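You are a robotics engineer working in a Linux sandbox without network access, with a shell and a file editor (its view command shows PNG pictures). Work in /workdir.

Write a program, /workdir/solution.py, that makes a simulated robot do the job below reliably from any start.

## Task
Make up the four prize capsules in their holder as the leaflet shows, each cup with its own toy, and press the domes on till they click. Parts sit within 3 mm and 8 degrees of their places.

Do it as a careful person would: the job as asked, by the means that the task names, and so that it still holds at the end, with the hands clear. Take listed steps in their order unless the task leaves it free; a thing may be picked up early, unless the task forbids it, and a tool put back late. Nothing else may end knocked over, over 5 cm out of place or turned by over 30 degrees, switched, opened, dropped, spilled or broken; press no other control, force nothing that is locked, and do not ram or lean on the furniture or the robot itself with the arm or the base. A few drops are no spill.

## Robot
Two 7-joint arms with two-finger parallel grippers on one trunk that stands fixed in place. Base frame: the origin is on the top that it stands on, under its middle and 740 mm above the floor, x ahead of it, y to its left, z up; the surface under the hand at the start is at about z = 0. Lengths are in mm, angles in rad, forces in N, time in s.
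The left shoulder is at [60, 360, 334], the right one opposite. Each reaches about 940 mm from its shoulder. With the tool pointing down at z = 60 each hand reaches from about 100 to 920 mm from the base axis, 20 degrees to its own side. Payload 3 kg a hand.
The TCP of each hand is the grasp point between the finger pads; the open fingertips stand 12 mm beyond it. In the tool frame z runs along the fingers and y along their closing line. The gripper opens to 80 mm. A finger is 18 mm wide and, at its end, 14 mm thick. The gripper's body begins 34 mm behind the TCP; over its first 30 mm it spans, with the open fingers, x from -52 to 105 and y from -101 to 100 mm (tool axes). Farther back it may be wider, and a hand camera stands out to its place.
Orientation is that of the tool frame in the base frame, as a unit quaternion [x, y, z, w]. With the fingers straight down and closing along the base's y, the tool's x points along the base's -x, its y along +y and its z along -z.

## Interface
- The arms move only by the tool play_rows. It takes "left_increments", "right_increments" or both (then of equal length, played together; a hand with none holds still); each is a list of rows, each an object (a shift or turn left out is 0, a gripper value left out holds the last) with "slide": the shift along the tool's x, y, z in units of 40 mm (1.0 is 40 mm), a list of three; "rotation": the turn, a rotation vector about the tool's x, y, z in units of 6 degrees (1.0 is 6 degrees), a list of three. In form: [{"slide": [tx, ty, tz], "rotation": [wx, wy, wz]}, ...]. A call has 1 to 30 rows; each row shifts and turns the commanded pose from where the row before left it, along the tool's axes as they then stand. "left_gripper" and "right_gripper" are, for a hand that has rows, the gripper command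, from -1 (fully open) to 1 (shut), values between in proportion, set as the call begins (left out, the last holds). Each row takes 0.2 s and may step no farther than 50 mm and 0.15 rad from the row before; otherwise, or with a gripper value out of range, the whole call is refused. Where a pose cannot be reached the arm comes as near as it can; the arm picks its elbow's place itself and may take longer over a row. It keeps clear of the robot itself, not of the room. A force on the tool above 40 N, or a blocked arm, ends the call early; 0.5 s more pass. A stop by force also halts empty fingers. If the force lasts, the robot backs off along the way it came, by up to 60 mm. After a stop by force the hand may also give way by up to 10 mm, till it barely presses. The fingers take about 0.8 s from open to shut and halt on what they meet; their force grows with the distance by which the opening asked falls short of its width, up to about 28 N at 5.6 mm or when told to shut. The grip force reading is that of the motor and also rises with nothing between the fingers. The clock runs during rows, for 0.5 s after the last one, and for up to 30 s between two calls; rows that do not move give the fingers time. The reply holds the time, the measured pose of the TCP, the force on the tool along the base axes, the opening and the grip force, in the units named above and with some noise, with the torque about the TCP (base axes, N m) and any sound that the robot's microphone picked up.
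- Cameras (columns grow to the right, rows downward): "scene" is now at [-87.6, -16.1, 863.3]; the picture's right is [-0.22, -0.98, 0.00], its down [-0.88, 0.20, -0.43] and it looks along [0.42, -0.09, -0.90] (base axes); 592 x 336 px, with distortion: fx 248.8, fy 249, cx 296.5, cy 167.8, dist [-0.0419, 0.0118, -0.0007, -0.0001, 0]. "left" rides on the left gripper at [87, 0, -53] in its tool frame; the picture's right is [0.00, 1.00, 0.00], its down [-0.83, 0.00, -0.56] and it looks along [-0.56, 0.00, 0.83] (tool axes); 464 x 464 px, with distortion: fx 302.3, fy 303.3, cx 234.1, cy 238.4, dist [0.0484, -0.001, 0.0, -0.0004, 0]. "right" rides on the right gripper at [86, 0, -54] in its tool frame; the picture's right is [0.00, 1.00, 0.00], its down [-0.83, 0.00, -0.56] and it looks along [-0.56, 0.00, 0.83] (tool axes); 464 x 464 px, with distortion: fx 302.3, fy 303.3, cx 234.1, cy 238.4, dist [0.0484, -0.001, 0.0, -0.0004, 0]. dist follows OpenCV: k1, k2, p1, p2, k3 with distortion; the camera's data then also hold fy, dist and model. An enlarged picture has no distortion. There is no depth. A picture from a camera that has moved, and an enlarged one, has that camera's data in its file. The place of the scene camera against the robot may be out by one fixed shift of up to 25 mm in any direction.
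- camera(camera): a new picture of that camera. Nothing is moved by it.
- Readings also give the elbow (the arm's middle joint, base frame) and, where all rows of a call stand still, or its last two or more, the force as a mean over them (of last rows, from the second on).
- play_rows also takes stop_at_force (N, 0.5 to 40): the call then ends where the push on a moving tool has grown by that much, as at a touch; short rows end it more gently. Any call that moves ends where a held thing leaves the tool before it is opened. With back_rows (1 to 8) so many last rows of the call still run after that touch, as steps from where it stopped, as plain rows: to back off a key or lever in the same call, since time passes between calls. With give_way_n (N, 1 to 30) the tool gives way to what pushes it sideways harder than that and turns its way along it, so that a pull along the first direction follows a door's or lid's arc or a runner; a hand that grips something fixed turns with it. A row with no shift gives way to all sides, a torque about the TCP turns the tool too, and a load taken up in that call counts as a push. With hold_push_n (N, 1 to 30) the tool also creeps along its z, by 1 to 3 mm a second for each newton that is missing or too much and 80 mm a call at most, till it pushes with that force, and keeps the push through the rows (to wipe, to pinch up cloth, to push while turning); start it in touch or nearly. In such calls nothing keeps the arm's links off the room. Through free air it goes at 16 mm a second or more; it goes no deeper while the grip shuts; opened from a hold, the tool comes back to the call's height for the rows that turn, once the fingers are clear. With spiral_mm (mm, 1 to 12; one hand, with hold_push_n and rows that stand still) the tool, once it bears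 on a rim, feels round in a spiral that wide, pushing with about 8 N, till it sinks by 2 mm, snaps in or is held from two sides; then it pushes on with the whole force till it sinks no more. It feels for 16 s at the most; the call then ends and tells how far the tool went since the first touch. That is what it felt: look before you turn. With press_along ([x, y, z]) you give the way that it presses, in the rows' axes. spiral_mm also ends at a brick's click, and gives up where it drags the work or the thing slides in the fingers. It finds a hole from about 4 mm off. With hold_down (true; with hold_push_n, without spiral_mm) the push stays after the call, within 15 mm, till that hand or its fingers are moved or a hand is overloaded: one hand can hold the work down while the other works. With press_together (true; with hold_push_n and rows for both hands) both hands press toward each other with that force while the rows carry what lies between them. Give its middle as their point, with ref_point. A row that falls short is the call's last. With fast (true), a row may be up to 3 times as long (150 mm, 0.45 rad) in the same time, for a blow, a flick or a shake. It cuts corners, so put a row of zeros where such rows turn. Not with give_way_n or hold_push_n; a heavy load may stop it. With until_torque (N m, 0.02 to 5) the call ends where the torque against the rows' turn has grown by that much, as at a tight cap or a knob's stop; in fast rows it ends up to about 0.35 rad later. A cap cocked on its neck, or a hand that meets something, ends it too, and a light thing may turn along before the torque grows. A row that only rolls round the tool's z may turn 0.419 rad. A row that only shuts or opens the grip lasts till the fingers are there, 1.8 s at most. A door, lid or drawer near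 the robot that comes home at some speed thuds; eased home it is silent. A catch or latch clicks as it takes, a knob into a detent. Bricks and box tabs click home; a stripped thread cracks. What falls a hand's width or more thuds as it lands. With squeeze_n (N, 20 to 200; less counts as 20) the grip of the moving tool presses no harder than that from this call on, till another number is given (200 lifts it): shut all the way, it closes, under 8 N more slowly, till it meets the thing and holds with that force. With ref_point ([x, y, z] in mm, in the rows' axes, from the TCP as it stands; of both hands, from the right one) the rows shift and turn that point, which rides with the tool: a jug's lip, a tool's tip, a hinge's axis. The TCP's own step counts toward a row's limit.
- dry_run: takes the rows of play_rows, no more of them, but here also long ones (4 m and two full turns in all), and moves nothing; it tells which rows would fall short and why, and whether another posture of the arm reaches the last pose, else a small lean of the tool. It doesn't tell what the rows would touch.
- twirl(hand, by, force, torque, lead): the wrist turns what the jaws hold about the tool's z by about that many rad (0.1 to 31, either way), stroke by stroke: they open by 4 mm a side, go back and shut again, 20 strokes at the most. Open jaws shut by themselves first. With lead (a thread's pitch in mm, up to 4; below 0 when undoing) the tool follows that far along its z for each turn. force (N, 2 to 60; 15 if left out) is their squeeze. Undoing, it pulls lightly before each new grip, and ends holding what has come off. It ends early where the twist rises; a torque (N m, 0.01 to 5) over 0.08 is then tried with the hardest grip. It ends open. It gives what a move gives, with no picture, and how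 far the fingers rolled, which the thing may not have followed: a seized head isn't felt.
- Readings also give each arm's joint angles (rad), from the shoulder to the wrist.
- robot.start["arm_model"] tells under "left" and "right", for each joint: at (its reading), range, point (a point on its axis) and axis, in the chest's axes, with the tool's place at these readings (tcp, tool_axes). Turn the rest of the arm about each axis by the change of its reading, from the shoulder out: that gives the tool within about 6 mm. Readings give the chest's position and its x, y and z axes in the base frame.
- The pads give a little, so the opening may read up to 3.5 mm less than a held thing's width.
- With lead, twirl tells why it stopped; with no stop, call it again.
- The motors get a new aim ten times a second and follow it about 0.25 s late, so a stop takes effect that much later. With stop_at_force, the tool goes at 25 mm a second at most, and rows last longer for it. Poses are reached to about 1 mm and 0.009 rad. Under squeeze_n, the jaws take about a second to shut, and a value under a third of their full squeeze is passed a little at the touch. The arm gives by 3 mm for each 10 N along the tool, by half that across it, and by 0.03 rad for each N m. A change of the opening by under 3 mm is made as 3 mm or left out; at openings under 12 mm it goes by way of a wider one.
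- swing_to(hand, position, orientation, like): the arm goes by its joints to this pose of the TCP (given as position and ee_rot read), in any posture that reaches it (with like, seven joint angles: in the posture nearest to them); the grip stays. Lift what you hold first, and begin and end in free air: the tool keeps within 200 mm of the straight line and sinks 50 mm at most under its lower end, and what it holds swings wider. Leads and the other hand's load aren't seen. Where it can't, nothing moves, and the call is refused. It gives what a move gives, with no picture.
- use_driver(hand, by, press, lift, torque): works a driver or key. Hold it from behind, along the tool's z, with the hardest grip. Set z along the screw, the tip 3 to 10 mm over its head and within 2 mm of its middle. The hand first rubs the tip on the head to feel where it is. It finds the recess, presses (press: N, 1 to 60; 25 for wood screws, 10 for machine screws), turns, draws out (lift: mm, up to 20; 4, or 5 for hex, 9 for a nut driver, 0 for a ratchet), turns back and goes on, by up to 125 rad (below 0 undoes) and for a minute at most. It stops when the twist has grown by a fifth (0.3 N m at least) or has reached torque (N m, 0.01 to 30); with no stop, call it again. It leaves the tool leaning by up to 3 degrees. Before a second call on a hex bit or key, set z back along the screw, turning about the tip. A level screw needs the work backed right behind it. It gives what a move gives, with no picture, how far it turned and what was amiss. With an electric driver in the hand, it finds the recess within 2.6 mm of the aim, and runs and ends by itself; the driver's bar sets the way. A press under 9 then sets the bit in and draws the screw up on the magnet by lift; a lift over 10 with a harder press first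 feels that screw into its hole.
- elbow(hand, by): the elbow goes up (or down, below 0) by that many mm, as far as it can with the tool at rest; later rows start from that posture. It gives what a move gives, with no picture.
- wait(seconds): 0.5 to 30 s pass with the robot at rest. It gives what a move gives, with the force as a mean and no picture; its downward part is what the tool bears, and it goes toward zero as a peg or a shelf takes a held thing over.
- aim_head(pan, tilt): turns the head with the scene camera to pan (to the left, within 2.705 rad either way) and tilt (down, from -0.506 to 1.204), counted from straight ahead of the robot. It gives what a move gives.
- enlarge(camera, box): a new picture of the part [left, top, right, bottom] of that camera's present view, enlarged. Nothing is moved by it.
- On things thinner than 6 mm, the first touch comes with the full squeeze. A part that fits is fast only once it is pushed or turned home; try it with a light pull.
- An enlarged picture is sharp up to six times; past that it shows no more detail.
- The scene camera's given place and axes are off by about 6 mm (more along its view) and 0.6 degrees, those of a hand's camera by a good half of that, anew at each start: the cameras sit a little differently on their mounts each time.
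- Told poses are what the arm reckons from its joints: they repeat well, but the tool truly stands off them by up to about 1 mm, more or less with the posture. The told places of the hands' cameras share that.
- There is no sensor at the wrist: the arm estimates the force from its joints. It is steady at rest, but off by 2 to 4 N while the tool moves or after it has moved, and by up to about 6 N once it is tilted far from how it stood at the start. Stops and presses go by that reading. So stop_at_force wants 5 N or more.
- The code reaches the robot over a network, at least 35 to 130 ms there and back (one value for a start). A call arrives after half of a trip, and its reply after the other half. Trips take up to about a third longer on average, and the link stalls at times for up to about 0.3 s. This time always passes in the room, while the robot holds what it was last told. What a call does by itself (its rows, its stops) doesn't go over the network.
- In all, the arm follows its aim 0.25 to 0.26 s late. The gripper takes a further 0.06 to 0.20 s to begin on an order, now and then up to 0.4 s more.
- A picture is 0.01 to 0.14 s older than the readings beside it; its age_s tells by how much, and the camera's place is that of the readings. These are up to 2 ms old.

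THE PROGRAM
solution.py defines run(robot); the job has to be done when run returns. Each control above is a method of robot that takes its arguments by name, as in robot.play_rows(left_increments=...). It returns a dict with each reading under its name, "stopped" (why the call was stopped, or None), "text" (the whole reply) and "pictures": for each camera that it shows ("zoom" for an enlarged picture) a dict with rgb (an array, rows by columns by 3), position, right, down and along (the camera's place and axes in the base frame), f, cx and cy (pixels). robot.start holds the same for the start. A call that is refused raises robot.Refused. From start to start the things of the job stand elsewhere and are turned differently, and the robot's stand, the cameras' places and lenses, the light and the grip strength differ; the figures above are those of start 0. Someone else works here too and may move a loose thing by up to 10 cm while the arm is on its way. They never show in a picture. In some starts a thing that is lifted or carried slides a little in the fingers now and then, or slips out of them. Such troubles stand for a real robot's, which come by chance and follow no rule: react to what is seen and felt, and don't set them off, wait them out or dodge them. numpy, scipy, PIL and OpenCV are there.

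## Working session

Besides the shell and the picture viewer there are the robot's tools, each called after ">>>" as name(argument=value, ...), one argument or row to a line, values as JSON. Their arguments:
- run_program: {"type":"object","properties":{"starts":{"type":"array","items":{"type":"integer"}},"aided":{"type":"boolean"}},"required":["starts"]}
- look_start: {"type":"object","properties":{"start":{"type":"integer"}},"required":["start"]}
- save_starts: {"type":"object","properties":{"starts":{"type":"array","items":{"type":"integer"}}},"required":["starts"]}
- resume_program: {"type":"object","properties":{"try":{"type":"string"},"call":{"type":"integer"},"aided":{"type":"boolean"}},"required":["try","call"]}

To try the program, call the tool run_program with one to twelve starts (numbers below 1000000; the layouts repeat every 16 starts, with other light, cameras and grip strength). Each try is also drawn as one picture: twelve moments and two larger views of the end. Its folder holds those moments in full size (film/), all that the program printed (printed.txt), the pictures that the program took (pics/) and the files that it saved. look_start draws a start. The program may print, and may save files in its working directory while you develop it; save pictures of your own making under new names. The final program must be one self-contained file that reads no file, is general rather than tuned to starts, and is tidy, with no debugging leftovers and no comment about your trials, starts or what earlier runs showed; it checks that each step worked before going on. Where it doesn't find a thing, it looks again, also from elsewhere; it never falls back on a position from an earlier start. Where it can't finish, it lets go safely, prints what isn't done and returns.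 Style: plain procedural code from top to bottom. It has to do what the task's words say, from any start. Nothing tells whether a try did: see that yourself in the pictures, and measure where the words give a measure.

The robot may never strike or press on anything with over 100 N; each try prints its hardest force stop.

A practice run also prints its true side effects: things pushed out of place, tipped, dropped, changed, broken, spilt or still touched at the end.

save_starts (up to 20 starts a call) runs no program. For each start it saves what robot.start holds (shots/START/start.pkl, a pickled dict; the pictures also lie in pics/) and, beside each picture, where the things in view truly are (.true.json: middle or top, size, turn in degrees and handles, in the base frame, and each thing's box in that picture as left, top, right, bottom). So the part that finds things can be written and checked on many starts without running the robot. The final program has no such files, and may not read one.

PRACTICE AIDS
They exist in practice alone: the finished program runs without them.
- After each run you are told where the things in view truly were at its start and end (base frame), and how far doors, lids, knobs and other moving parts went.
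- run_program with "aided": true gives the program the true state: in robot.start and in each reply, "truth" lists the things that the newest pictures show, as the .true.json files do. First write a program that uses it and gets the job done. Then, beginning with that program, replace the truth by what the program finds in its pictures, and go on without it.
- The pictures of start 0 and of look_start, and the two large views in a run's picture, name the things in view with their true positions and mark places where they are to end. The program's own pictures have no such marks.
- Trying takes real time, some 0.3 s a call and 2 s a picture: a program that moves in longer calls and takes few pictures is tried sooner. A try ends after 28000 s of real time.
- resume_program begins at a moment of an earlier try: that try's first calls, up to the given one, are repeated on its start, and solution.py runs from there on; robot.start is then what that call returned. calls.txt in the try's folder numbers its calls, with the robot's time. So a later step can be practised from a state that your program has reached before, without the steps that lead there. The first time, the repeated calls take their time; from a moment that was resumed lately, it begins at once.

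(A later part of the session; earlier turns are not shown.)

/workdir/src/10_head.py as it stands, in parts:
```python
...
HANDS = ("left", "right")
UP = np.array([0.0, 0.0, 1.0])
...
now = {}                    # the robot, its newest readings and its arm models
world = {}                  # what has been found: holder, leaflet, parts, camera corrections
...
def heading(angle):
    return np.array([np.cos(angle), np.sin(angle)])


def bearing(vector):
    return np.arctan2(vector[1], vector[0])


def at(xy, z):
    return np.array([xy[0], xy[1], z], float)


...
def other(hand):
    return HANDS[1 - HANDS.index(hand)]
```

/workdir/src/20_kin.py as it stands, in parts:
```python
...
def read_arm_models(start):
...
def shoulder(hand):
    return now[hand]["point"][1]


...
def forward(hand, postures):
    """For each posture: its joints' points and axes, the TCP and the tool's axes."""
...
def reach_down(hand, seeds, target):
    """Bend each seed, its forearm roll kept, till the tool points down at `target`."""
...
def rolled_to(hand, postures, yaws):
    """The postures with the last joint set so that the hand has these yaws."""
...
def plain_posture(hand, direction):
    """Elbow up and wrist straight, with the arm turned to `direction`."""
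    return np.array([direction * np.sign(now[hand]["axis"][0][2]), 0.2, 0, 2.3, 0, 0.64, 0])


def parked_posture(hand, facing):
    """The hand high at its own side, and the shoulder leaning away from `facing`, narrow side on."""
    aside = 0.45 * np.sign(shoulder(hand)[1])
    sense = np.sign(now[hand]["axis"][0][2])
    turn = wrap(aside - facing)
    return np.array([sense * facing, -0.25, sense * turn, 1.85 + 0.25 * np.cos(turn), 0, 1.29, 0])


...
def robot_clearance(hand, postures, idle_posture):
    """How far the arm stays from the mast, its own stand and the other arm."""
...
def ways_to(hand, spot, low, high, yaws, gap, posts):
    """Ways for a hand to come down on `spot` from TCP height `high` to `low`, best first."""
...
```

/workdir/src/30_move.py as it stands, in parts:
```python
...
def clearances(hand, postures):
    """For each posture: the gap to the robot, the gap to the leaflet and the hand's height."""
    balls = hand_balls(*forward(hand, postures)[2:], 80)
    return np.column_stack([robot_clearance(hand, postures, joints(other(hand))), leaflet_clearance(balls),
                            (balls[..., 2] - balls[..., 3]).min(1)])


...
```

```bash
cd /workdir; cat src/30_move.py src/dev_trace.py e7.py mk.sh
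```

```text
# ---------------------------------------------------------------- moving

def call(name, **arguments):
    """Use one of the robot's controls and keep its readings."""
    reply = getattr(now["robot"], name)(**arguments)
    now.update({key: value for key, value in reply.items() if key != "pictures"})
    return reply


def take_aim_from_readings(hand):
    now[hand]["aim"] = (position(hand), orientation(hand))


def rows_between(start, end, pace):
    """Rows along the straight line between two poses, none longer than `pace`."""
    shift, turn = end[0] - start[0], (start[1].inv() * end[1]).as_rotvec()
    count = int(np.ceil(max(np.linalg.norm(shift) / pace, np.linalg.norm(turn) / 0.14, 1e-6)))
    return [{"slide": ((start[1] * Rotation.from_rotvec(turn * k / count)).inv().apply(shift) / count / 40).tolist(),
             "rotation": (turn / count / np.radians(6)).tolist()} for k in range(count)]


def move(hand, *targets, yaw=None, pace=25.0, **options):
    """Go through the targets in straight lines. Tells whether the hand got to the last."""
    pose, rows = now[hand]["aim"], []
    for target in targets:
        goal = (np.array(target, float), pose[1] if yaw is None else pointing_down(yaw))
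        rows += rows_between(pose, goal, pace)
        pose = goal
    for first in range(0, len(rows), 29):
        reply = call("play_rows", **{hand + "_increments": rows[first:first + 29] + [{}]}, **options)
        now["snaps"] += "snap" in reply["text"] or "click" in reply["text"]
        if reply["stopped"] or "out of reach" in reply["text"]:
            take_aim_from_readings(hand)
            return False
    now[hand]["aim"] = pose
    return True


def set_fingers(hand, gap, **options):
    call("play_rows", **{hand + "_increments": [{}] * 7, hand + "_gripper": 1 - gap / 40}, **options)
    return now[hand + "_finger_gap"]


def clearances(hand, postures):
    """For each posture: the gap to the robot, the gap to the leaflet and the hand's height."""
    balls = hand_balls(*forward(hand, postures)[2:], 80)
    return np.column_stack([robot_clearance(hand, postures, joints(other(hand))), leaflet_clearance(balls),
                            (balls[..., 2] - balls[..., 3]).min(1)])


def swing_margin(hand, start, end, needed):
    """By how much a swing between two postures beats the needed clearances and stays near its chord."""
    postures = np.linspace(start, end, 16)
    tcp = forward(hand, postures)[2]
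    stray = np.linalg.norm(tcp - np.linspace(tcp[0], tcp[-1], 16), axis=1).max()
    return min((clearances(hand, postures) - needed).min(), 160 - stray)


def swing(hand, posture, target=None, yaw=None):
    """One swing by the joints to a posture. Tells whether the robot took it."""
    _, _, tcp, tool = forward(hand, posture)
    target = tcp[0] if target is None else target
    turned = Rotation.from_matrix(tool[0]) if yaw is None else pointing_down(yaw)
    try:
        reply = call("swing_to", hand=hand, position=target.tolist(), orientation=turned.as_quat().tolist(),
                     like=posture.tolist())
    except now["robot"].Refused as refusal:
        trace("refused", refusal)
        return False
    trace("swing", hand, np.round(target), np.round(posture, 2), joints(hand), reply["stopped"])
    if reply["stopped"] or np.linalg.norm(position(hand) - target) > 4:
        take_aim_from_readings(hand)
        return False
    now[hand]["aim"] = (target, turned)
    return True


def waypoints(hand, start, end):
    """Postures to swing through, as few as leave the way clear."""
    ends = forward(hand, [start, end])[2]
    directions = [bearing(tcp - shoulder(hand)) for tcp in ends]
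    height = max(ends[:, 2].min(), 110)
    vias = []
    for share, rise, radius in [(share, rise, radius) for rise in (15, 90) for radius in (400, 520)
                                for share in (0, 0.5, 1)]:
        direction = directions[0] + share * wrap(directions[1] - directions[0])
        spot = shoulder(hand)[:2] + radius * heading(direction)
        posture = reach_down(hand, [plain_posture(hand, direction)], at(spot, height + rise))[0][0]
        posture[6] = start[6] + share * (end[6] - start[6])
        vias.append(posture)
    routes = [[]] + [[via] for via in vias] + [[a, b] for a in vias[::3] for b in vias[2::3]]
    needed = np.minimum(clearances(hand, np.array([start, end])).min(0) - [5, 3, 6], [15, 30, 90])
    best = None
    for route in routes:
        stops = [start] + route + [end]
        clear = min(swing_margin(hand, a, b, needed) for a, b in zip(stops, stops[1:]))
        if best is None or clear > best[0]:
            best = (clear, route)
        if clear > 0:
            break
    trace("route", round(best[0], 1), len(best[1]))
    return best[1] if best[0] > -8 else None


def travel(hand, posture, target=None, yaw=None):
    route = waypoints(hand, joints(hand), posture)
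    return route is not None and all(swing(hand, via) for via in route) and swing(hand, posture, target, yaw)


def park(hand, facing):
    posture = parked_posture(hand, facing)
    if np.abs(joints(hand) - posture).max() > 0.25 and not travel(hand, posture):
        raise Stuck(f"the {hand} arm can't get out of the way")


def take_way(way, target):
    """Get the other arm out of the way, and bring the hand to `target` in the way's posture."""
    hand = way["hand"]
    idle = joints(other(hand))
    if position(other(hand))[2] < 300 or robot_clearance(hand, way["posture"], idle)[0] < min(60, way["own"]):
        park(other(hand), way["facing"])
    return travel(hand, way["posture"], target, way["yaw"])


def trace(*a):
    print(f"[{now.get('t', 0):.0f}]", *a)

SHEET=(420,297)
import pickle
def run(robot):
    now.update(robot.start, robot=robot, snaps=0); read_arm_models(robot.start)
    T=robot.start['truth']
    l=[t for t in T if t['name']=='capsule leaflet'][0]; a=np.radians(l['yaw']); ac=at(heading(a),0); back=at(heading(a+np.pi/2),0)
    world['leaflet']=(at(l['centre'],0)-96*back,ac,back*0.45+UP*0.893)
    for h in HANDS: take_aim_from_readings(h)
    for h in HANDS: move(h, at(position(h),390))
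    for h in HANDS: park(h, -0.38*np.sign(shoulder(h)[1]))
    print(call('aim_head',pan=0,tilt=1.1)['text'][-100:]); T=call('camera',camera='scene')['truth']
    P=[t for t in T if 'leaflet' not in t['name']]
    for t in P:
        posts=[[*u['centre'][:2],u['size'][0]/2,u['size'][2]] for u in P if u is not t]
        low,gap=(24,68) if 'cup' in t['name'] else (13.5,68) if 'dome' in t['name'] else (33,42)
        spot=np.array(t['centre'][:2])
        W=sorted(sum([ways_to(h,spot,low,90,np.radians(np.arange(-180,180,15)),gap,posts) for h in HANDS],[]),key=lambda w:w['cost'])
        print('##',t['name'],spot,len(W))
        if not W or W[0]['cost']<1.5: continue
        for w in W[:6]:
            h=w['hand']
            if not take_way(w,at(spot,90)): print('no way'); continue
            r=robot.dry_run(**{h+'_increments':rows_between(now[h]['aim'],(at(spot,low),now[h]['aim'][1]),10)+rows_between((at(spot,low),now[h]['aim'][1]),now[h]['aim'],10)})
            print('DRY',h,round(w['cost'],1),round(w['own']),r['text'][:200])
            if 'every' in r['text']:
                set_fingers(h,gap)
                print(move(h,at(spot,low),pace=10),position(h),joints(h),now[h+'_ee_rot']); 
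                print(move(h,at(spot,90),pace=10),position(h),joints(h)); break
    # fine positioning
    for h,spot in (('left',[340,90]),('right',[340,-150]),('left',[340,-150])):
        w=ways_to(h,np.array(spot),45,90,np.array([0.]),60,[])[0]; take_way(w,at(spot,90))
        print('TRK',position(h)-now[h]['aim'][0])
        move(h,at(spot,60),pace=10); print('TRK',position(h)-now[h]['aim'][0])
        for off in ([4,4,4],[-2,2,6]):
          out=[]
          for d in ([0,0],[0,0],[.3,0],[.6,0],[.3,0],[0,0],[0,.3],[0,.6],[0,.3],[0,0]):
            a=at(spot,60)+[*d,0]; move(h,a+off,a); out.append(np.round(position(h)-a,1).tolist())
          print('  hop',off,out)
        out=[]
        for k in range(4):
            a=at(spot,66); move(h,a+[4,4,4],a); p=position(h); move(h,a-4*UP,pace=4); out.append(np.round(position(h)-p,1).tolist())
            move(h,a+[4,4,4],a); p=position(h); move(h,a-4*UP,pace=1); out.append(np.round(position(h)-p,1).tolist())
        print('  down',out)
        move(h,at(spot,100))
#!/bin/bash
cat src/[0-8]*.py src/dev_trace.py "$@" > solution.py; python3 -m py_compile solution.py
```

```bash
cd /workdir; cat t_kin.py; cat tab.py; python3 tab.py 2>&1 | head -60; cat runs/010_start0/calls.txt | head -20
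```

```text
import json,pickle,time
exec(open('src/10_head.py').read()+open('src/20_kin.py').read())
SHEET=(420,297)
for i in range(16):
    s=pickle.load(open(f'shots/{i}/start.pkl','rb')); read_arm_models(s)
    T=json.load(open(f'shots/{i}/pics/000_scene.true.json'))['things']
    l=[t for t in T if t['name']=='capsule leaflet'][0]; a=np.radians(l['yaw']); ac=at(heading(a),0); back=at(heading(a+np.pi/2),0)
    world['leaflet']=(at(l['centre'],0)-96*back,ac,back*0.45+UP*0.893)
    P=[t for t in T if 'leaflet' not in t['name']]
    for t in P:
        posts=[[*u['centre'][:2],u['size'][0]/2,u['size'][2]] for u in P if u is not t]
        low,gap=(24,68) if 'cup' in t['name'] else (13.5,68) if 'dome' in t['name'] else (33,42)
        t0=time.time()
        W=[ways_to(h,np.array(t['centre'][:2]),low,95,np.radians(np.arange(-180,180,15)),gap,posts) for h in HANDS]
        b=min([w[0] for w in W if w],key=lambda w:w['cost'],default=None)
        if b is None or b['cost']>2.3: print(i,t['name'][-12:],t['centre'][:2],[len(w) for w in W], b and (b['hand'],round(b['cost'],1),round(np.degrees(b['yaw'])),np.round(b['posture'],2).tolist(),round(b['own']),round(b['things'])))
print(time.time()-t0, forward('right',parked_posture('right',0.38))[2:], parked_posture('right',0.38), forward('left',parked_posture('left',-0.38))[2:], parked_posture('left',-0.38))
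import json,pickle,numpy as np
for i in range(16):
    s=pickle.load(open(f'shots/{i}/start.pkl','rb'))
    T=json.load(open(f'shots/{i}/pics/000_scene.true.json'))['things']
    print(i,'L',s['left_position'],'R',s['right_position'],'cam',s['pictures']['scene']['position'],s['head pan, tilt'], 'sh',s['arm_model']['left']['point'][0],s['arm_model']['right']['point'][0],s['chest position'])
    print('   ',' '.join(f"{t['name'].replace('capsule ','').replace('toy ','').replace('clear ','').replace(' cup','')}({t['centre'][0]:.0f},{t['centre'][1]:.0f}"+(f",y{t['yaw']:.0f}" if 'leaf' in t['name'] else '')+")" for t in sorted(T,key=lambda t:t['name'])))
0 L [523.5, 408.3, 303.7] R [484.4, -25.4, 261.9] cam [-87.6 -16.1 863.3] [-0.218, 1.131] sh [60.0, 360.0, 0.0] [60.0, -360.0, 0.0] [-0.1, 0.1, 334.0]
    blue(312,185) leaflet(575,34,y-83) dome(216,-342) dome(400,-273) dome(82,-117) dome(193,-434) gift box leaflet(851,280,y90) orange(229,289) pink(82,184) purple(391,300) cat(306,258) chick(118,-204) doll(198,-45) frog(197,8)
1 L [662.9, 36.1, 348.8] R [407.0, -518.5, 285.8] cam [-87.1 -19.7 864.4] [-0.264, 1.117] sh [60.0, 360.0, 0.0] [60.0, -360.0, 0.0] [0.0, 0.0, 334.0]
    blue(210,135) leaflet(619,-154,y-89) dome(428,-462) dome(284,-431) dome(395,-591) gift box leaflet(901,230,y90) orange(445,-29) pink(233,306) purple(210,-93) cat(176,-242) chick(367,-490) doll(262,-239) frog(405,-182)
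2 L [570.2, 355.2, 267.2] R [653.1, -196.0, 262.7] cam [-86.   -7.1 863.4] [-0.094, 1.129] sh [60.0, 360.0, 0.0] [60.0, -360.0, 0.0] [-0.1, -0.0, 334.1]
    blue(484,336) leaflet(632,-27,y-88) dome(262,-409) dome(175,-198) dome(448,-25) dome(406,-538) gift box leaflet(901,280,y90) orange(241,124) pink(413,207) purple(283,261) cat(473,81) chick(222,-39) doll(412,-326) frog(481,134)
3 L [484.5, -20.5, 245.6] R [368.0, -561.9, 321.6] cam [-88.2  -9.7 862. ] [-0.134, 1.147] sh [60.0, 360.0, 0.0] [60.0, -360.0, 0.0] [-0.1, 0.1, 334.0]
    blue(310,155) leaflet(632,-41,y-95) dome(447,-353) dome(273,-200) dome(447,-255) orange(314,339) pink(180,-80) purple(444,-117) cat(235,-264) chick(282,-512) doll(229,125) frog(93,215)
4 L [581.1, 272.4, 276.3] R [606.5, -275.8, 333.6] cam [-80.1  -5.9 868.1] [-0.075, 1.068] sh [60.0, 360.0, 0.0] [60.0, -360.0, 0.0] [-0.2, -0.3, 333.9]
    blue(175,4) leaflet(624,-155,y-96) dome(277,-377) dome(438,-273) dome(173,-101) dome(377,-432) gift box leaflet(901,230,y90) orange(429,-102) pink(472,117) purple(175,261) cat(269,-25) doll(256,-126) frog(239,-208)
5 L [485.7, -7.7, 285.3] R [395.7, -541.9, 272.0] cam [-90.7 -29.7 864.2] [-0.403, 1.119] sh [60.0, 360.0, 0.0] [60.0, -360.0, 0.0] [-0.1, 0.1, 333.9]
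    blue(428,73) leaflet(621,-170,y-98) dome(433,-486) dome(244,-263) dome(442,-336) orange(318,124) pink(217,192) purple(248,-148) cat(130,-204) chick(194,-335) doll(441,-195) frog(439,-41)
6 L [362.5, 544.8, 255.9] R [476.1, 93.5, 248.1] cam [-88.6  -2.6 861.4] [-0.035, 1.157] sh [60.0, 360.0, 0.0] [60.0, -360.0, 0.0] [-0.0, 0.0, 334.0]
    blue(432,145) leaflet(638,183,y-85) dome(246,192) dome(157,-221) dome(434,-230) dome(115,-72) orange(150,227) pink(377,467) purple(246,299) cat(226,79) chick(410,349) doll(435,416) frog(250,-82)
7 L [512.7, 347.4, 302.7] R [608.0, -118.9, 261.1] cam [-89.1  -3.6 861. ] [-0.051, 1.162] sh [60.0, 360.0, 0.0] [60.0, -360.0, 0.0] [-0.1, 0.0, 334.0]
    blue(449,266) leaflet(635,-38,y-85) dome(340,-482) dome(284,-253) dome(465,-270) dome(259,-104) orange(453,88) pink(283,445) purple(194,247) cat(245,-6) chick(245,66) doll(212,161) frog(90,-152)
8 L [512.2, -47.4, 350.0] R [382.5, -530.5, 271.9] cam [-92.  -32.1 864.1] [-0.44, 1.121] sh [60.0, 360.0, 0.0] [60.0, -360.0, 0.0] [-0.1, -0.0, 333.9]
    blue(529,77) leaflet(609,-202,y-78) dome(416,-388) dome(467,-677) orange(144,32) pink(146,130) purple(393,-8) cat(292,79) chick(240,-253) doll(427,-299)
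9 L [583.3, 255.3, 327.5] R [542.4, -303.0, 326.5] cam [-90.7 -12.9 860.8] [-0.183, 1.166] sh [60.0, 360.0, 0.0] [60.0, -360.0, 0.0] [-0.1, -0.1, 334.0]
    blue(304,311) leaflet(600,-58,y-90) dome(430,-20) dome(311,-425) dome(434,-104) dome(323,-295) gift box leaflet(901,330,y90) orange(211,64) pink(436,61) purple(219,150) cat(140,227) chick(273,-109) doll(87,92) frog(185,-166)
10 L [512.5, 334.5, 343.2] R [474.3, -198.3, 250.6] cam [-87.9   8.9 862.2] [0.124, 1.147] sh [60.0, 360.0, 0.0] [60.0, -360.0, 0.0] [-0.0, -0.1, 334.1]
    blue(320,425) leaflet(623,-8,y-88) dome(425,-420) dome(173,-211) dome(267,-167) dome(269,-301) orange(436,255) pink(257,98) purple(189,218) cat(456,64) chick(422,-129) doll(469,-59) frog(148,38)
11 L [423.8, 344.1, 338.8] R [621.1, -39.4, 322.8] cam [-88.9   9.6 861.6] [0.134, 1.154] sh [60.0, 360.0, 0.0] [60.0, -360.0, 0.0] [-0.1, 0.0, 333.8]
    blue(433,142) leaflet(621,-46,y-95) dome(209,58) dome(256,-274) dome(404,-189) dome(117,-177) orange(44,148) pink(423,281) purple(511,379) cat(473,38) chick(203,173) doll(333,-154) frog(450,-31)
12 L [555.0, -71.4, 249.0] R [404.4, -408.3, 268.7] cam [-84.8 -10.4 864.7] [-0.136, 1.112] sh [60.0, 360.0, 0.0] [60.0, -360.0, 0.0] [0.0, -0.1, 334.0]
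    blue(336,318) leaflet(630,-213,y-91) dome(455,-288) dome(435,-114) dome(160,-190) orange(435,86) pink(241,226) purple(110,47) cat(432,-223) chick(264,-124) doll(253,-387) frog(185,-26)
13 L [466.0, 483.9, 265.4] R [626.3, 12.2, 332.5] cam [-91.2  -4.3 859.7] [-0.063, 1.182] sh [60.0, 360.0, 0.0] [60.0, -360.0, 0.0] [0.0, -0.1, 334.0]
    blue(444,70) leaflet(625,97,y-83) dome(425,-132) dome(185,-147) dome(153,-53) dome(359,-323) orange(433,288) pink(81,93) purple(246,430) cat(518,377) chick(408,150) doll(318,-171) frog(234,263)
14 L [590.7, 247.7, 340.4] R [617.9, -320.1, 315.2] cam [-90.3  -3.8 860.2] [-0.054, 1.173] sh [60.0, 360.0, 0.0] [60.0, -360.0, 0.0] [-0.0, -0.1, 334.0]
    blue(134,115) leaflet(616,8,y-101) dome(183,-209) dome(275,-467) dome(434,-33) dome(391,-345) gift box leaflet(901,330,y90) orange(69,217) pink(434,398) purple(471,305) cat(421,-197) chick(233,-138) doll(253,74) frog(183,-90)
15 L [373.6, 478.9, 327.4] R [534.7, 44.2, 283.4] cam [-90.8   2.8 859.9] [0.042, 1.178] sh [60.0, 360.0, 0.0] [60.0, -360.0, 0.0] [-0.0, -0.1, 334.1]
    blue(92,183) leaflet(599,13,y-91) dome(428,5) dome(251,-258) dome(390,-211) dome(248,-392) orange(208,142) pink(399,330) purple(189,278) cat(397,402) chick(264,35) doll(425,107) frog(438,238)
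1 1.6 s play_rows
2 3.5 s play_rows
3 5.6 s swing_to
4 8.7 s swing_to
5 10.0 s aim_head
6 10.0 s camera
7 12.6 s swing_to
8 19.2 s swing_to
9 22.0 s swing_to
10 22.0 s dry_run
11 24.1 s play_rows
12 26.5 s play_rows
13 28.8 s play_rows
14 33.8 s swing_to
15 35.7 s swing_to
16 37.0 s play_rows
17 38.2 s play_rows
18 39.3 s play_rows
19 40.5 s play_rows
20 41.7 s play_rows
```

View /workdir/start0/pics/000_scene.png

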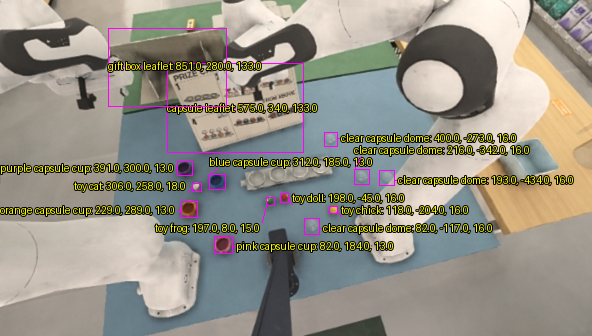

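```bash
cd /workdir; cat > t_route.py <<'EOF'
import json,pickle,time
exec(open('src/10_head.py').read()+open('src/20_kin.py').read()+open('src/30_move.py').read()+open('src/dev_trace.py').read())
SHEET=(420,297)
np.set_printoptions(precision=2,suppress=True,linewidth=160)
i=0
s=pickle.load(open(f'shots/{i}/start.pkl','rb')); now.update(s); read_arm_models(s)
T=json.load(open(f'shots/{i}/pics/000_scene.true.json'))['things']
l=[t for t in T if t['name']=='capsule leaflet'][0]; a=np.radians(l['yaw']); ac=at(heading(a),0); back=at(heading(a+np.pi/2),0)
world['leaflet']=(at(l['centre'],0)-96*back,ac,back*0.45+UP*0.893)
print(now['left']['range'], now['left']['axis'], now['left']['point'])
for spot,low in (((82,184),24),((82,-117),13.5),((44,148),24),((69,217),24)):
    spot=np.array(spot,float)
    W=sorted(sum([ways_to(h,spot,low,90,np.radians(np.arange(-180,180,15)),68,[]) for h in HANDS],[]),key=lambda w:w['cost'])
    print(spot,len(W))
    seen=[]
    for w in W:
        if any(w['hand']==u['hand'] and np.abs(w['posture']-u['posture'])[:6].max()<.1 for u in seen): continue
        seen.append(w); print('  ',w['hand'],round(w['cost'],2),round(np.degrees(w['yaw'])),w['posture'],round(w['own']))
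    w=W[0]; h=w['hand']
    now[other(h)+'_joint angles']=parked_posture(other(h),w['facing'])
    st=parked_posture(h,-0.38*np.sign(shoulder(h)[1]))
    Q=np.linspace(st,w['posture'],12)
    print(np.hstack([clearances(h,Q),forward(h,Q)[2]]))
EOF
python3 t_route.py
```

```text
[[-2.86  2.86]
 [-1.73  1.73]
 [-2.86  2.86]
 [ 0.1   3.04]
 [-2.86  2.86]
 [-0.58  3.12]
 [-3.65  2.08]] [[ 0.    0.   -1.  ]
 [-0.11  0.99  0.  ]
 [ 0.21  0.02 -0.98]
 [-0.1   0.99  0.  ]
 [-0.82 -0.09  0.57]
 [-0.11  0.99 -0.  ]
 [-0.    0.    1.  ]] [[ 59.76 360.12 334.  ]
 [ 59.76 360.12 334.  ]
 [ -5.64 352.7  643.1 ]
 [ 74.66 361.03 660.3 ]
 [435.74 399.27 510.5 ]
 [435.74 399.27 510.5 ]
 [523.24 408.51 403.6 ]]
[ 82. 184.] 113
   right 2.49 75 [ 0.35  0.99  1.2   2.14 -1.2   0.99  0.96] 38
   right 3.01 -150 [ 1.53  0.4   0.    2.24  0.    0.5  -2.13] 0
   right 3.15 -135 [ 0.81  0.53  0.69  2.21 -0.6   0.6  -1.98] 14
   left 11.12 -45 [ 0.09  0.1   1.52  2.89  2.75 -0.26 -1.94] 4
   left 11.72 150 [ 2.8   0.1  -1.52  2.89 -2.75 -0.26  0.38] 4
   left 11.77 -120 [ 0.    0.17  1.7   2.93  2.5  -0.28 -2.91] 3
[[ 266.95  317.9   405.01  514.04 -588.98  425.54]
 [ 266.95  235.24  379.2   552.39 -516.68  392.41]
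 [ 266.95  145.65  326.15  578.37 -440.41  347.79]
 [ 266.95   56.59  266.14  589.24 -361.21  294.28]
 [ 260.87   22.89  202.91  582.55 -280.36  235.35]
 [ 254.58   -4.17  140.84  556.6  -199.39  175.4 ]
 [ 249.87    7.53   84.99  510.79 -120.08  119.64]
 [ 247.08   40.92   40.82  446.11  -44.37   73.77]
 [ 202.41   84.68   13.85  365.34   25.74   43.51]
 [ 136.03  147.78    8.96  273.2    88.32   33.95]
 [  73.26  225.61   29.8   176.16  141.59   48.85]
 [  44.31  311.99   78.     81.94  184.     90.  ]]
[  82. -117.] 48
   left 4.17 -105 [ 0.2   0.86  1.24  2.37 -1.2   0.88  0.48] 15
   right 7.26 150 [ 2.38  0.25 -1.08  2.72 -2.5  -0.37  1.22] 30
   right 9.78 -180 [ 2.11  0.19 -0.75  2.68 -2.75 -0.34  1.  ] -3
[[ 267.13  259.75  404.95  513.67  589.61  425.47]
 [ 267.13  172.02  375.4   546.8   520.86  388.21]
 [ 267.13   93.73  320.06  567.82  450.07  340.84]
 [ 267.13   27.13  259.48  574.61  377.81  286.11]
 [ 263.65   -7.28  197.36  565.27  304.73  227.44]
 [ 258.66  -28.18  137.86  538.45  231.72  168.96]
 [ 256.53  -18.52   85.49  493.67  159.96  115.48]
 [ 253.53   18.72   44.93  431.74   90.98   72.17]
 [ 185.87   76.99   20.72  354.98   26.6    44.15]
 [ 104.5   153.95   16.69  267.34  -31.06   35.94]
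 [  40.2   245.2    35.49  174.21  -79.72   50.77]
 [  24.93  344.68   78.     82.03 -116.99   90.  ]]
[ 44. 148.] 42
   right 5.1 -180 [ 0.35  0.92  1.22  2.27 -1.2   0.93 -0.77] -4
   left 10.8 -180 [ 2.74  0.2  -1.3   2.82 -2.5  -0.33  0.82] -6
[[ 266.95  317.9   405.01  514.04 -588.98  425.54]
 [ 266.95  229.89  377.27  550.53 -515.33  390.02]
 [ 266.95  140.22  323.95  573.77 -438.54  343.79]
 [ 266.95   83.05  265.97  581.37 -359.66  289.52]
 [ 258.47   29.4   207.1   571.18 -279.97  230.65]
 [ 251.12  -12.21  151.11  541.69 -201.    171.44]
 [ 246.28  -16.28  101.81  492.46 -124.57  116.85]
 [ 242.57   16.99   55.74  424.44  -52.72   72.3 ]
 [ 178.76   80.46   22.58  340.32   12.46   43.22]
 [ 103.95  170.73   12.75  244.59   68.87   34.41]
 [  40.55  248.77   30.66  143.37  114.6    49.44]
 [   5.28  337.08   78.     44.02  148.04   90.  ]]
[ 69. 217.] 19
   right 3.33 120 [ 0.88  0.59  0.66  2.09 -0.6   0.66 -0.14] 10
   right 3.34 60 [1.55 0.47 0.   2.12 0.   0.56 0.51] -6
   right 4.1 120 [ 0.45  1.04  1.19  2.02 -1.2   1.04  0.17] 10
[[ 266.95  317.9   405.01  514.04 -588.98  425.54]
 [ 266.95  232.05  394.29  559.75 -511.23  409.09]
 [ 266.95  149.14  370.78  592.11 -424.73  385.21]
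 [ 262.89   86.45  336.06  608.37 -331.89  354.56]
 [ 246.     55.3   296.77  606.24 -235.79  318.25]
 [ 228.81   21.12  254.74  584.1  -140.02  277.92]
 [ 210.48   22.75  212.1   541.24  -48.52  235.68]
 [ 192.41   42.68  171.26  478.01   34.7   194.02]
 [ 174.94   83.52  134.84  395.94  105.79  155.74]
 [ 118.07  144.86  105.5   297.72  161.41  123.78]
 [  52.75  224.81   85.8   187.17  198.99  101.  ]
 [  22.46  320.31   78.     69.01  217.     90.  ]]
```

```bash
cd /workdir; ls runs/010_start0/pics runs/009_start0/pics; cat runs/010_start0/pics/*scene.json | head -40; cat vis.py; python3 t_kin.py
```

```text
runs/009_start0/pics:
000_left.json
000_left.png
000_right.json
000_right.png
000_scene.json
000_scene.png
007_scene.json
007_scene.png
109_zoom.json
109_zoom.png

runs/010_start0/pics:
000_left.json
000_left.png
000_right.json
000_right.png
000_scene.json
000_scene.png
007_scene.json
007_scene.png
{"position": [-87.6, -16.1, 863.3], "right": [-0.2162, -0.9763, 0.0], "down": [-0.8833, 0.1956, -0.4261], "along": [0.416, -0.0921, -0.9047], "f": 248.8, "cx": 296.5, "cy": 167.8, "fy": 249.0, "dist": [-0.0419, 0.0118, -0.0007, -0.0001, 0], "model": "radial", "age_s": 0.045}{"position": [-82.7, 0.1, 865.7], "right": [0.0013, -1.0, 0.0], "down": [-0.8907, -0.0011, -0.4547], "along": [0.4547, 0.0006, -0.8907], "f": 248.8, "cx": 296.5, "cy": 167.8, "fy": 249.0, "dist": [-0.0419, 0.0118, -0.0007, -0.0001, 0], "model": "radial", "age_s": 0.034}import numpy as np, cv2, pickle
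from scipy.spatial.transform import Rotation as Rot
from scipy.optimize import least_squares
from scipy import ndimage as ndi
def cam_of(pic, fix=np.zeros(6)):
    A=np.column_stack([pic['right'],pic['down'],pic['along']])
    U,_,V=np.linalg.svd(A); A=U@V
    return np.array(pic['position'])+A@fix[:3], A@Rot.from_rotvec(fix[3:]).as_matrix()
def project(pic,P,fix=np.zeros(6)):
    c,A=cam_of(pic,fix); q=(np.asarray(P,float)-c)@A
    return np.stack([pic['cx']+pic['f']*q[...,0]/q[...,2], pic['cy']+pic['f']*q[...,1]/q[...,2]],-1)
def unproject(pic,uv,z,fix=np.zeros(6)):
    c,A=cam_of(pic,fix); uv=np.asarray(uv,float)
    d=np.stack([(uv[...,0]-pic['cx'])/pic['f'],(uv[...,1]-pic['cy'])/pic['f'],np.ones(uv.shape[:-1])],-1)@A.T
    return c+d*((z-c[2])/d[...,2])[...,None]
def rectify(pic,c,z,half,res,fix=np.zeros(6)):
    g=np.arange(-half,half+1e-6,res); X,Y=np.meshgrid(c[0]-g,c[1]-g,indexing='ij')
    uv=project(pic,np.stack([X,Y,np.full_like(X,z)],-1),fix).astype(np.float32)
    return cv2.remap(pic['rgb'],uv[...,0],uv[...,1],cv2.INTER_LINEAR)
def circle(c,r,z,n=90):
    a=np.arange(n)*2*np.pi/n
    return np.stack([c[0]+r*np.cos(a),c[1]+r*np.sin(a),np.full(n,z,float)],-1)
def draw(pic,curves,fix=np.zeros(6),sc=2):
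    im=cv2.resize(pic['rgb'],None,fx=sc,fy=sc,interpolation=cv2.INTER_CUBIC)
    for P in curves:
        for u,v in project(pic,P,fix): cv2.circle(im,(int(round((u+.5)*sc-.5)),int(round((v+.5)*sc-.5))),1,(255,0,0),-1)
    return im
def save(name,ims,cols=None):
    cols=cols or len(ims); h=max(i.shape[0] for i in ims); w=max(i.shape[1] for i in ims)
    W=np.zeros((h*((len(ims)+cols-1)//cols),w*cols,3),np.uint8)
    for k,i in enumerate(ims):
        if i.ndim==2: i=np.dstack([i]*3)
        W[(k//cols)*h:(k//cols)*h+i.shape[0],(k%cols)*w:(k%cols)*w+i.shape[1]]=i
    cv2.imwrite(name,W[...,::-1])
0  capsule cup [82.0, 184.0] [37, 56] ('right', np.float64(2.5), 75, [0.34, 0.99, 1.22, 2.14, -1.2, 1.0, 0.96], 38, 103)
0 capsule dome [216.0, -342.0] [31, 0] ('left', np.float64(2.5), -150, [0.89, 0.94, 0.61, 1.44, -0.6, 0.96, -0.96], 21, 28)
0 capsule dome [82.0, -117.0] [17, 31] ('left', np.float64(4.2), -105, [0.19, 0.87, 1.26, 2.37, -1.2, 0.9, 0.48], 15, 47)
0 capsule dome [193.0, -434.0] [0, 0] None
1 capsule dome [284.0, -431.0] [0, 83] ('right', np.float64(6.8), -180, [-1.34, 0.24, 1.22, 2.75, 2.5, -0.38, 0.48], 73, 30)
2 capsule dome [262.0, -409.0] [0, 83] ('right', np.float64(7.9), -135, [1.0, 0.2, -1.45, 2.84, -2.5, -0.34, -1.85], 38, 63)
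3 toy chick [282.0, -512.0] [0, 102] ('right', np.float64(6.6), -180, [0.26, 0.29, -1.03, 2.64, -2.5, -0.43, -1.35], 116, 137)
3 toy frog [93.0, 215.0] [0, 24] ('right', np.float64(2.4), 75, [1.51, 0.45, 0.0, 2.12, 0.0, 0.57, 0.2], 10, 75)
5 toy chick [194.0, -335.0] [12, 0] ('left', np.float64(3.5), 165, [0.9, 0.9, 0.62, 1.5, -0.6, 0.93, -1.71], 2, 20)
6 capsule dome [115.0, -72.0] [23, 32] ('left', np.float64(3.8), 120, [0.0, 0.79, 1.3, 2.51, -1.2, 0.82, -1.94], 25, 36)
7  capsule cup [283.0, 445.0] [81, 0] ('left', np.float64(6.7), -180, [0.64, 0.24, -1.19, 2.74, -2.5, -0.38, -1.15], 78, 110)
7 toy frog [90.0, -152.0] [41, 81] ('left', np.float64(3.0), -120, [0.25, 0.93, 1.24, 2.25, -1.2, 0.95, 0.18], 29, 93)
7 capsule dome [340.0, -482.0] [0, 123] ('right', np.float64(6.7), -180, [0.08, 0.3, -0.6, 2.48, -2.75, -0.44, -0.85], 171, 115)
9 toy doll [87.0, 92.0] [27, 10] ('right', np.float64(3.8), -90, [0.11, 0.82, 1.28, 2.45, -1.2, 0.85, -2.4], 19, 47)
9 capsule dome [311.0, -425.0] [0, 84] ('right', np.float64(6.8), -180, [-1.15, 0.28, 1.08, 2.67, 2.5, -0.41, 0.51], 104, 24)
10  capsule cup [320.0, 425.0] [84, 0] ('left', np.float64(6.7), -180, [0.62, 0.29, -1.04, 2.64, -2.5, -0.42, -1.0], 115, 108)
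11  capsule cup [44.0, 148.0] [0, 21] ('right', np.float64(5.1), -180, [0.33, 0.93, 1.24, 2.27, -1.2, 0.95, -0.77], -4, 55)
12  capsule cup [110.0, 47.0] [44, 18] ('left', np.float64(4.5), -120, [1.41, -0.08, 0.0, 2.98, 0.0, 0.24, -0.68], 9, 33)
13  capsule cup [81.0, 93.0] [18, 10] ('right', np.float64(4.2), -150, [0.13, 0.82, 1.28, 2.45, -1.2, 0.85, -1.34], 15, 53)
13  capsule cup [246.0, 430.0] [81, 0] ('left', np.float64(9.0), 165, [0.81, 0.12, -1.31, 2.83, -2.75, -0.31, -1.14], 32, 71)
13 capsule dome [153.0, -53.0] [62, 123] ('right', np.float64(2.3), -180, [1.28, -0.07, 0.0, 2.97, 0.0, 0.24, -1.86], 48, 15)
14  capsule cup [69.0, 217.0] [0, 19] ('right', np.float64(3.4), 60, [1.56, 0.46, 0.0, 2.12, 0.0, 0.57, 0.51], -6, 42)
14 capsule dome [275.0, -467.0] [0, 82] ('right', np.float64(6.8), -180, [-1.46, 0.24, 1.19, 2.73, 2.5, -0.39, 0.32], 80, 78)
15 capsule dome [248.0, -392.0] [42, 82] ('left', np.float64(2.8), -180, [0.99, 1.13, 0.6, 1.04, -0.6, 1.13, -1.59], 19, 25)
0.11380863189697266 (array([[ 514.21700643, -589.07915646,  425.56050184]]), array([[[-0.90710246,  0.41326433,  0.07986679],
        [ 0.42089683,  0.89215222,  0.16404626],
        [-0.00345878,  0.18242254, -0.98321419]]])) [ 0.38       -0.25       -0.83        2.01871894  0.          1.29
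  0.        ] (array([[513.75003842, 589.42725994, 425.53177988]]), array([[[-0.90675627, -0.41397777,  0.08009812],
        [-0.42164108,  0.89179034, -0.16410172],
        [-0.00349613, -0.18257282, -0.98318631]]])) [ 0.38       -0.25       -0.83        2.01871894  0.          1.29
  0.        ]
```

```bash
cd /workdir; cat > t_hard.py <<'EOF'
import json,pickle,time
exec(open('src/10_head.py').read()+open('src/20_kin.py').read()+open('src/30_move.py').read()+open('src/dev_trace.py').read())
SHEET=(420,297)
np.set_printoptions(precision=2,suppress=True,linewidth=160)
s=pickle.load(open(f'shots/0/start.pkl','rb')); now.update(s); read_arm_models(s)
hand='right'; spot=np.array([193,-434.])
direction = bearing(spot - shoulder(hand)[:2])
seeds = [plain_posture(hand, direction) + [-swivel, 0, swivel, 0, roll, 0, 0]
             for roll in (-1.7, -2.1, -2.5, -2.75) for swivel in (0, -0.7, 0.7,-1.4,1.4)]
for z in (13.5,60,90):
    q,ok=reach_down(hand,seeds,at(spot,z))
    q=rolled_to(hand,q,np.full(len(q),direction+np.pi))
    print(z); 
    for a,o,c,e in zip(q,ok,robot_clearance(hand,q,parked_posture('left',-1.4)),forward(hand,q)[0][:,3]):
        if o: print(a,round(c),e)
EOF
python3 t_hard.py
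```

```text
13.5
[-1.21  0.32  0.29  2.96 -2.5   0.15 -1.06] 14 [ 143.88 -513.22  609.99]
[-1.21  0.32  0.29  2.96 -2.5   0.15 -1.06] 14 [ 143.88 -513.22  609.99]
[-1.21  0.32  0.29  2.96 -2.5   0.15 -1.06] 14 [ 143.88 -513.22  609.99]
[-1.21  0.32  0.29  2.96 -2.5   0.15 -1.06] 14 [ 143.88 -513.22  609.99]
[-1.21  0.32  0.29  2.96 -2.5   0.15 -1.06] 14 [ 143.88 -513.22  609.99]
[-0.85  0.31  0.1   2.9  -2.75  0.08 -0.64] 14 [ 182.1  -486.32  609.37]
[-0.85  0.31  0.1   2.9  -2.75  0.08 -0.64] 14 [ 182.1  -486.32  609.37]
[-0.85  0.31  0.1   2.9  -2.75  0.08 -0.64] 14 [ 182.1  -486.32  609.37]
[ 2.29 -0.31 -3.04  2.9  -2.75  0.08 -0.64] 14 [ 182.08 -486.33  609.37]
[-3.99 -0.31  3.24  2.9  -2.75  0.08 -0.64] 14 [ 182.08 -486.33  609.37]
60
[-2.89 -0.04  1.88  3.11 -2.1  -0.05 -1.54] -22 [ 116.55 -426.52  648.76]
[-0.1  -1.13 -2.03  3.34 -2.1   1.23 -2.54] -72 [-247.01 -404.74  436.11]
[-3.24  1.13  1.12  3.34 -2.1   1.23 -2.54] -72 [-247.07 -404.56  435.95]
[-0.16  0.09 -0.68  3.   -2.5  -0.09 -0.97] 17 [ 142.54 -425.48  643.21]
[-0.16  0.09 -0.68  3.   -2.5  -0.09 -0.97] 17 [ 142.54 -425.48  643.21]
[-3.3  -0.09  2.46  3.   -2.5  -0.09 -0.97] 17 [ 142.54 -425.44  643.2 ]
[-0.16  0.09 -0.68  3.   -2.5  -0.09 -0.97] 17 [ 142.54 -425.48  643.21]
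[-3.3  -0.09  2.46  3.   -2.5  -0.09 -0.97] 17 [ 142.54 -425.44  643.2 ]
[-0.31  0.1  -0.41  2.95 -2.75 -0.1  -0.59] 17 [ 152.25 -423.33  640.9 ]
[-0.31  0.1  -0.41  2.95 -2.75 -0.1  -0.59] 17 [ 152.25 -423.33  640.9 ]
[-3.45 -0.1   2.73  2.95 -2.75 -0.1  -0.59] 17 [ 152.25 -423.3   640.9 ]
[-0.31  0.1  -0.41  2.95 -2.75 -0.1  -0.59] 17 [ 152.25 -423.33  640.9 ]
[-3.45 -0.1   2.73  2.95 -2.75 -0.1  -0.59] 17 [ 152.25 -423.3   640.9 ]
90
[-2.22 -0.7   1.39  3.19 -1.7  -0.7  -1.78] -50 [ 241.2  -254.82  584.71]
[-0.32 -1.03 -1.54  3.42 -1.7   1.05 -2.63] -92 [-222.11 -352.85  498.5 ]
[-3.46  1.03  1.61  3.42 -1.7   1.05 -2.63] -92 [-222.13 -352.71  498.42]
[-0.32 -1.03 -1.54  3.42 -1.7   1.05 -2.63] -92 [-222.11 -352.85  498.5 ]
[-3.46  1.03  1.61  3.42 -1.7   1.05 -2.63] -92 [-222.13 -352.71  498.42]
[-2.04 -0.33  1.12  3.11 -2.1  -0.34 -1.45] -24 [ 156.91 -333.23  644.83]
[-2.04 -0.33  1.12  3.11 -2.1  -0.34 -1.45] -24 [ 156.91 -333.23  644.83]
[-2.04 -0.33  1.12  3.11 -2.1  -0.34 -1.45] -24 [ 156.91 -333.23  644.83]
[-0.43 -1.31 -2.05  3.46 -2.1   1.47 -2.78] -82 [-257.18 -295.07  377.44]
[-3.57  1.31  1.09  3.46 -2.1   1.47 -2.78] -82 [-257.14 -294.87  377.36]
[-1.9  -0.17  1.09  3.02 -2.5  -0.25 -0.93] -22 [ 134.62 -368.27  651.93]
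[ 1.24  0.17 -2.05  3.02 -2.5  -0.25 -0.93] -22 [ 134.64 -368.28  651.94]
[-1.9  -0.17  1.09  3.02 -2.5  -0.25 -0.93] -22 [ 134.62 -368.27  651.93]
[ 1.24  0.17 -2.05  3.02 -2.5  -0.25 -0.93] -22 [ 134.64 -368.28  651.94]
[-1.9  -0.17  1.09  3.02 -2.5  -0.25 -0.93] -22 [ 134.62 -368.27  651.93]
[ 1.37  0.1  -2.07  2.97 -2.75 -0.24 -0.58] -18 [ 129.66 -381.43  652.45]
[ 1.37  0.1  -2.07  2.97 -2.75 -0.24 -0.58] -18 [ 129.66 -381.43  652.45]
[-1.78 -0.1   1.07  2.97 -2.75 -0.24 -0.58] -18 [ 129.64 -381.43  652.44]
[ 1.37  0.1  -2.07  2.97 -2.75 -0.24 -0.58] -18 [ 129.66 -381.43  652.45]
[-1.78 -0.1   1.07  2.97 -2.75 -0.24 -0.58] -18 [ 129.64 -381.43  652.44]
```

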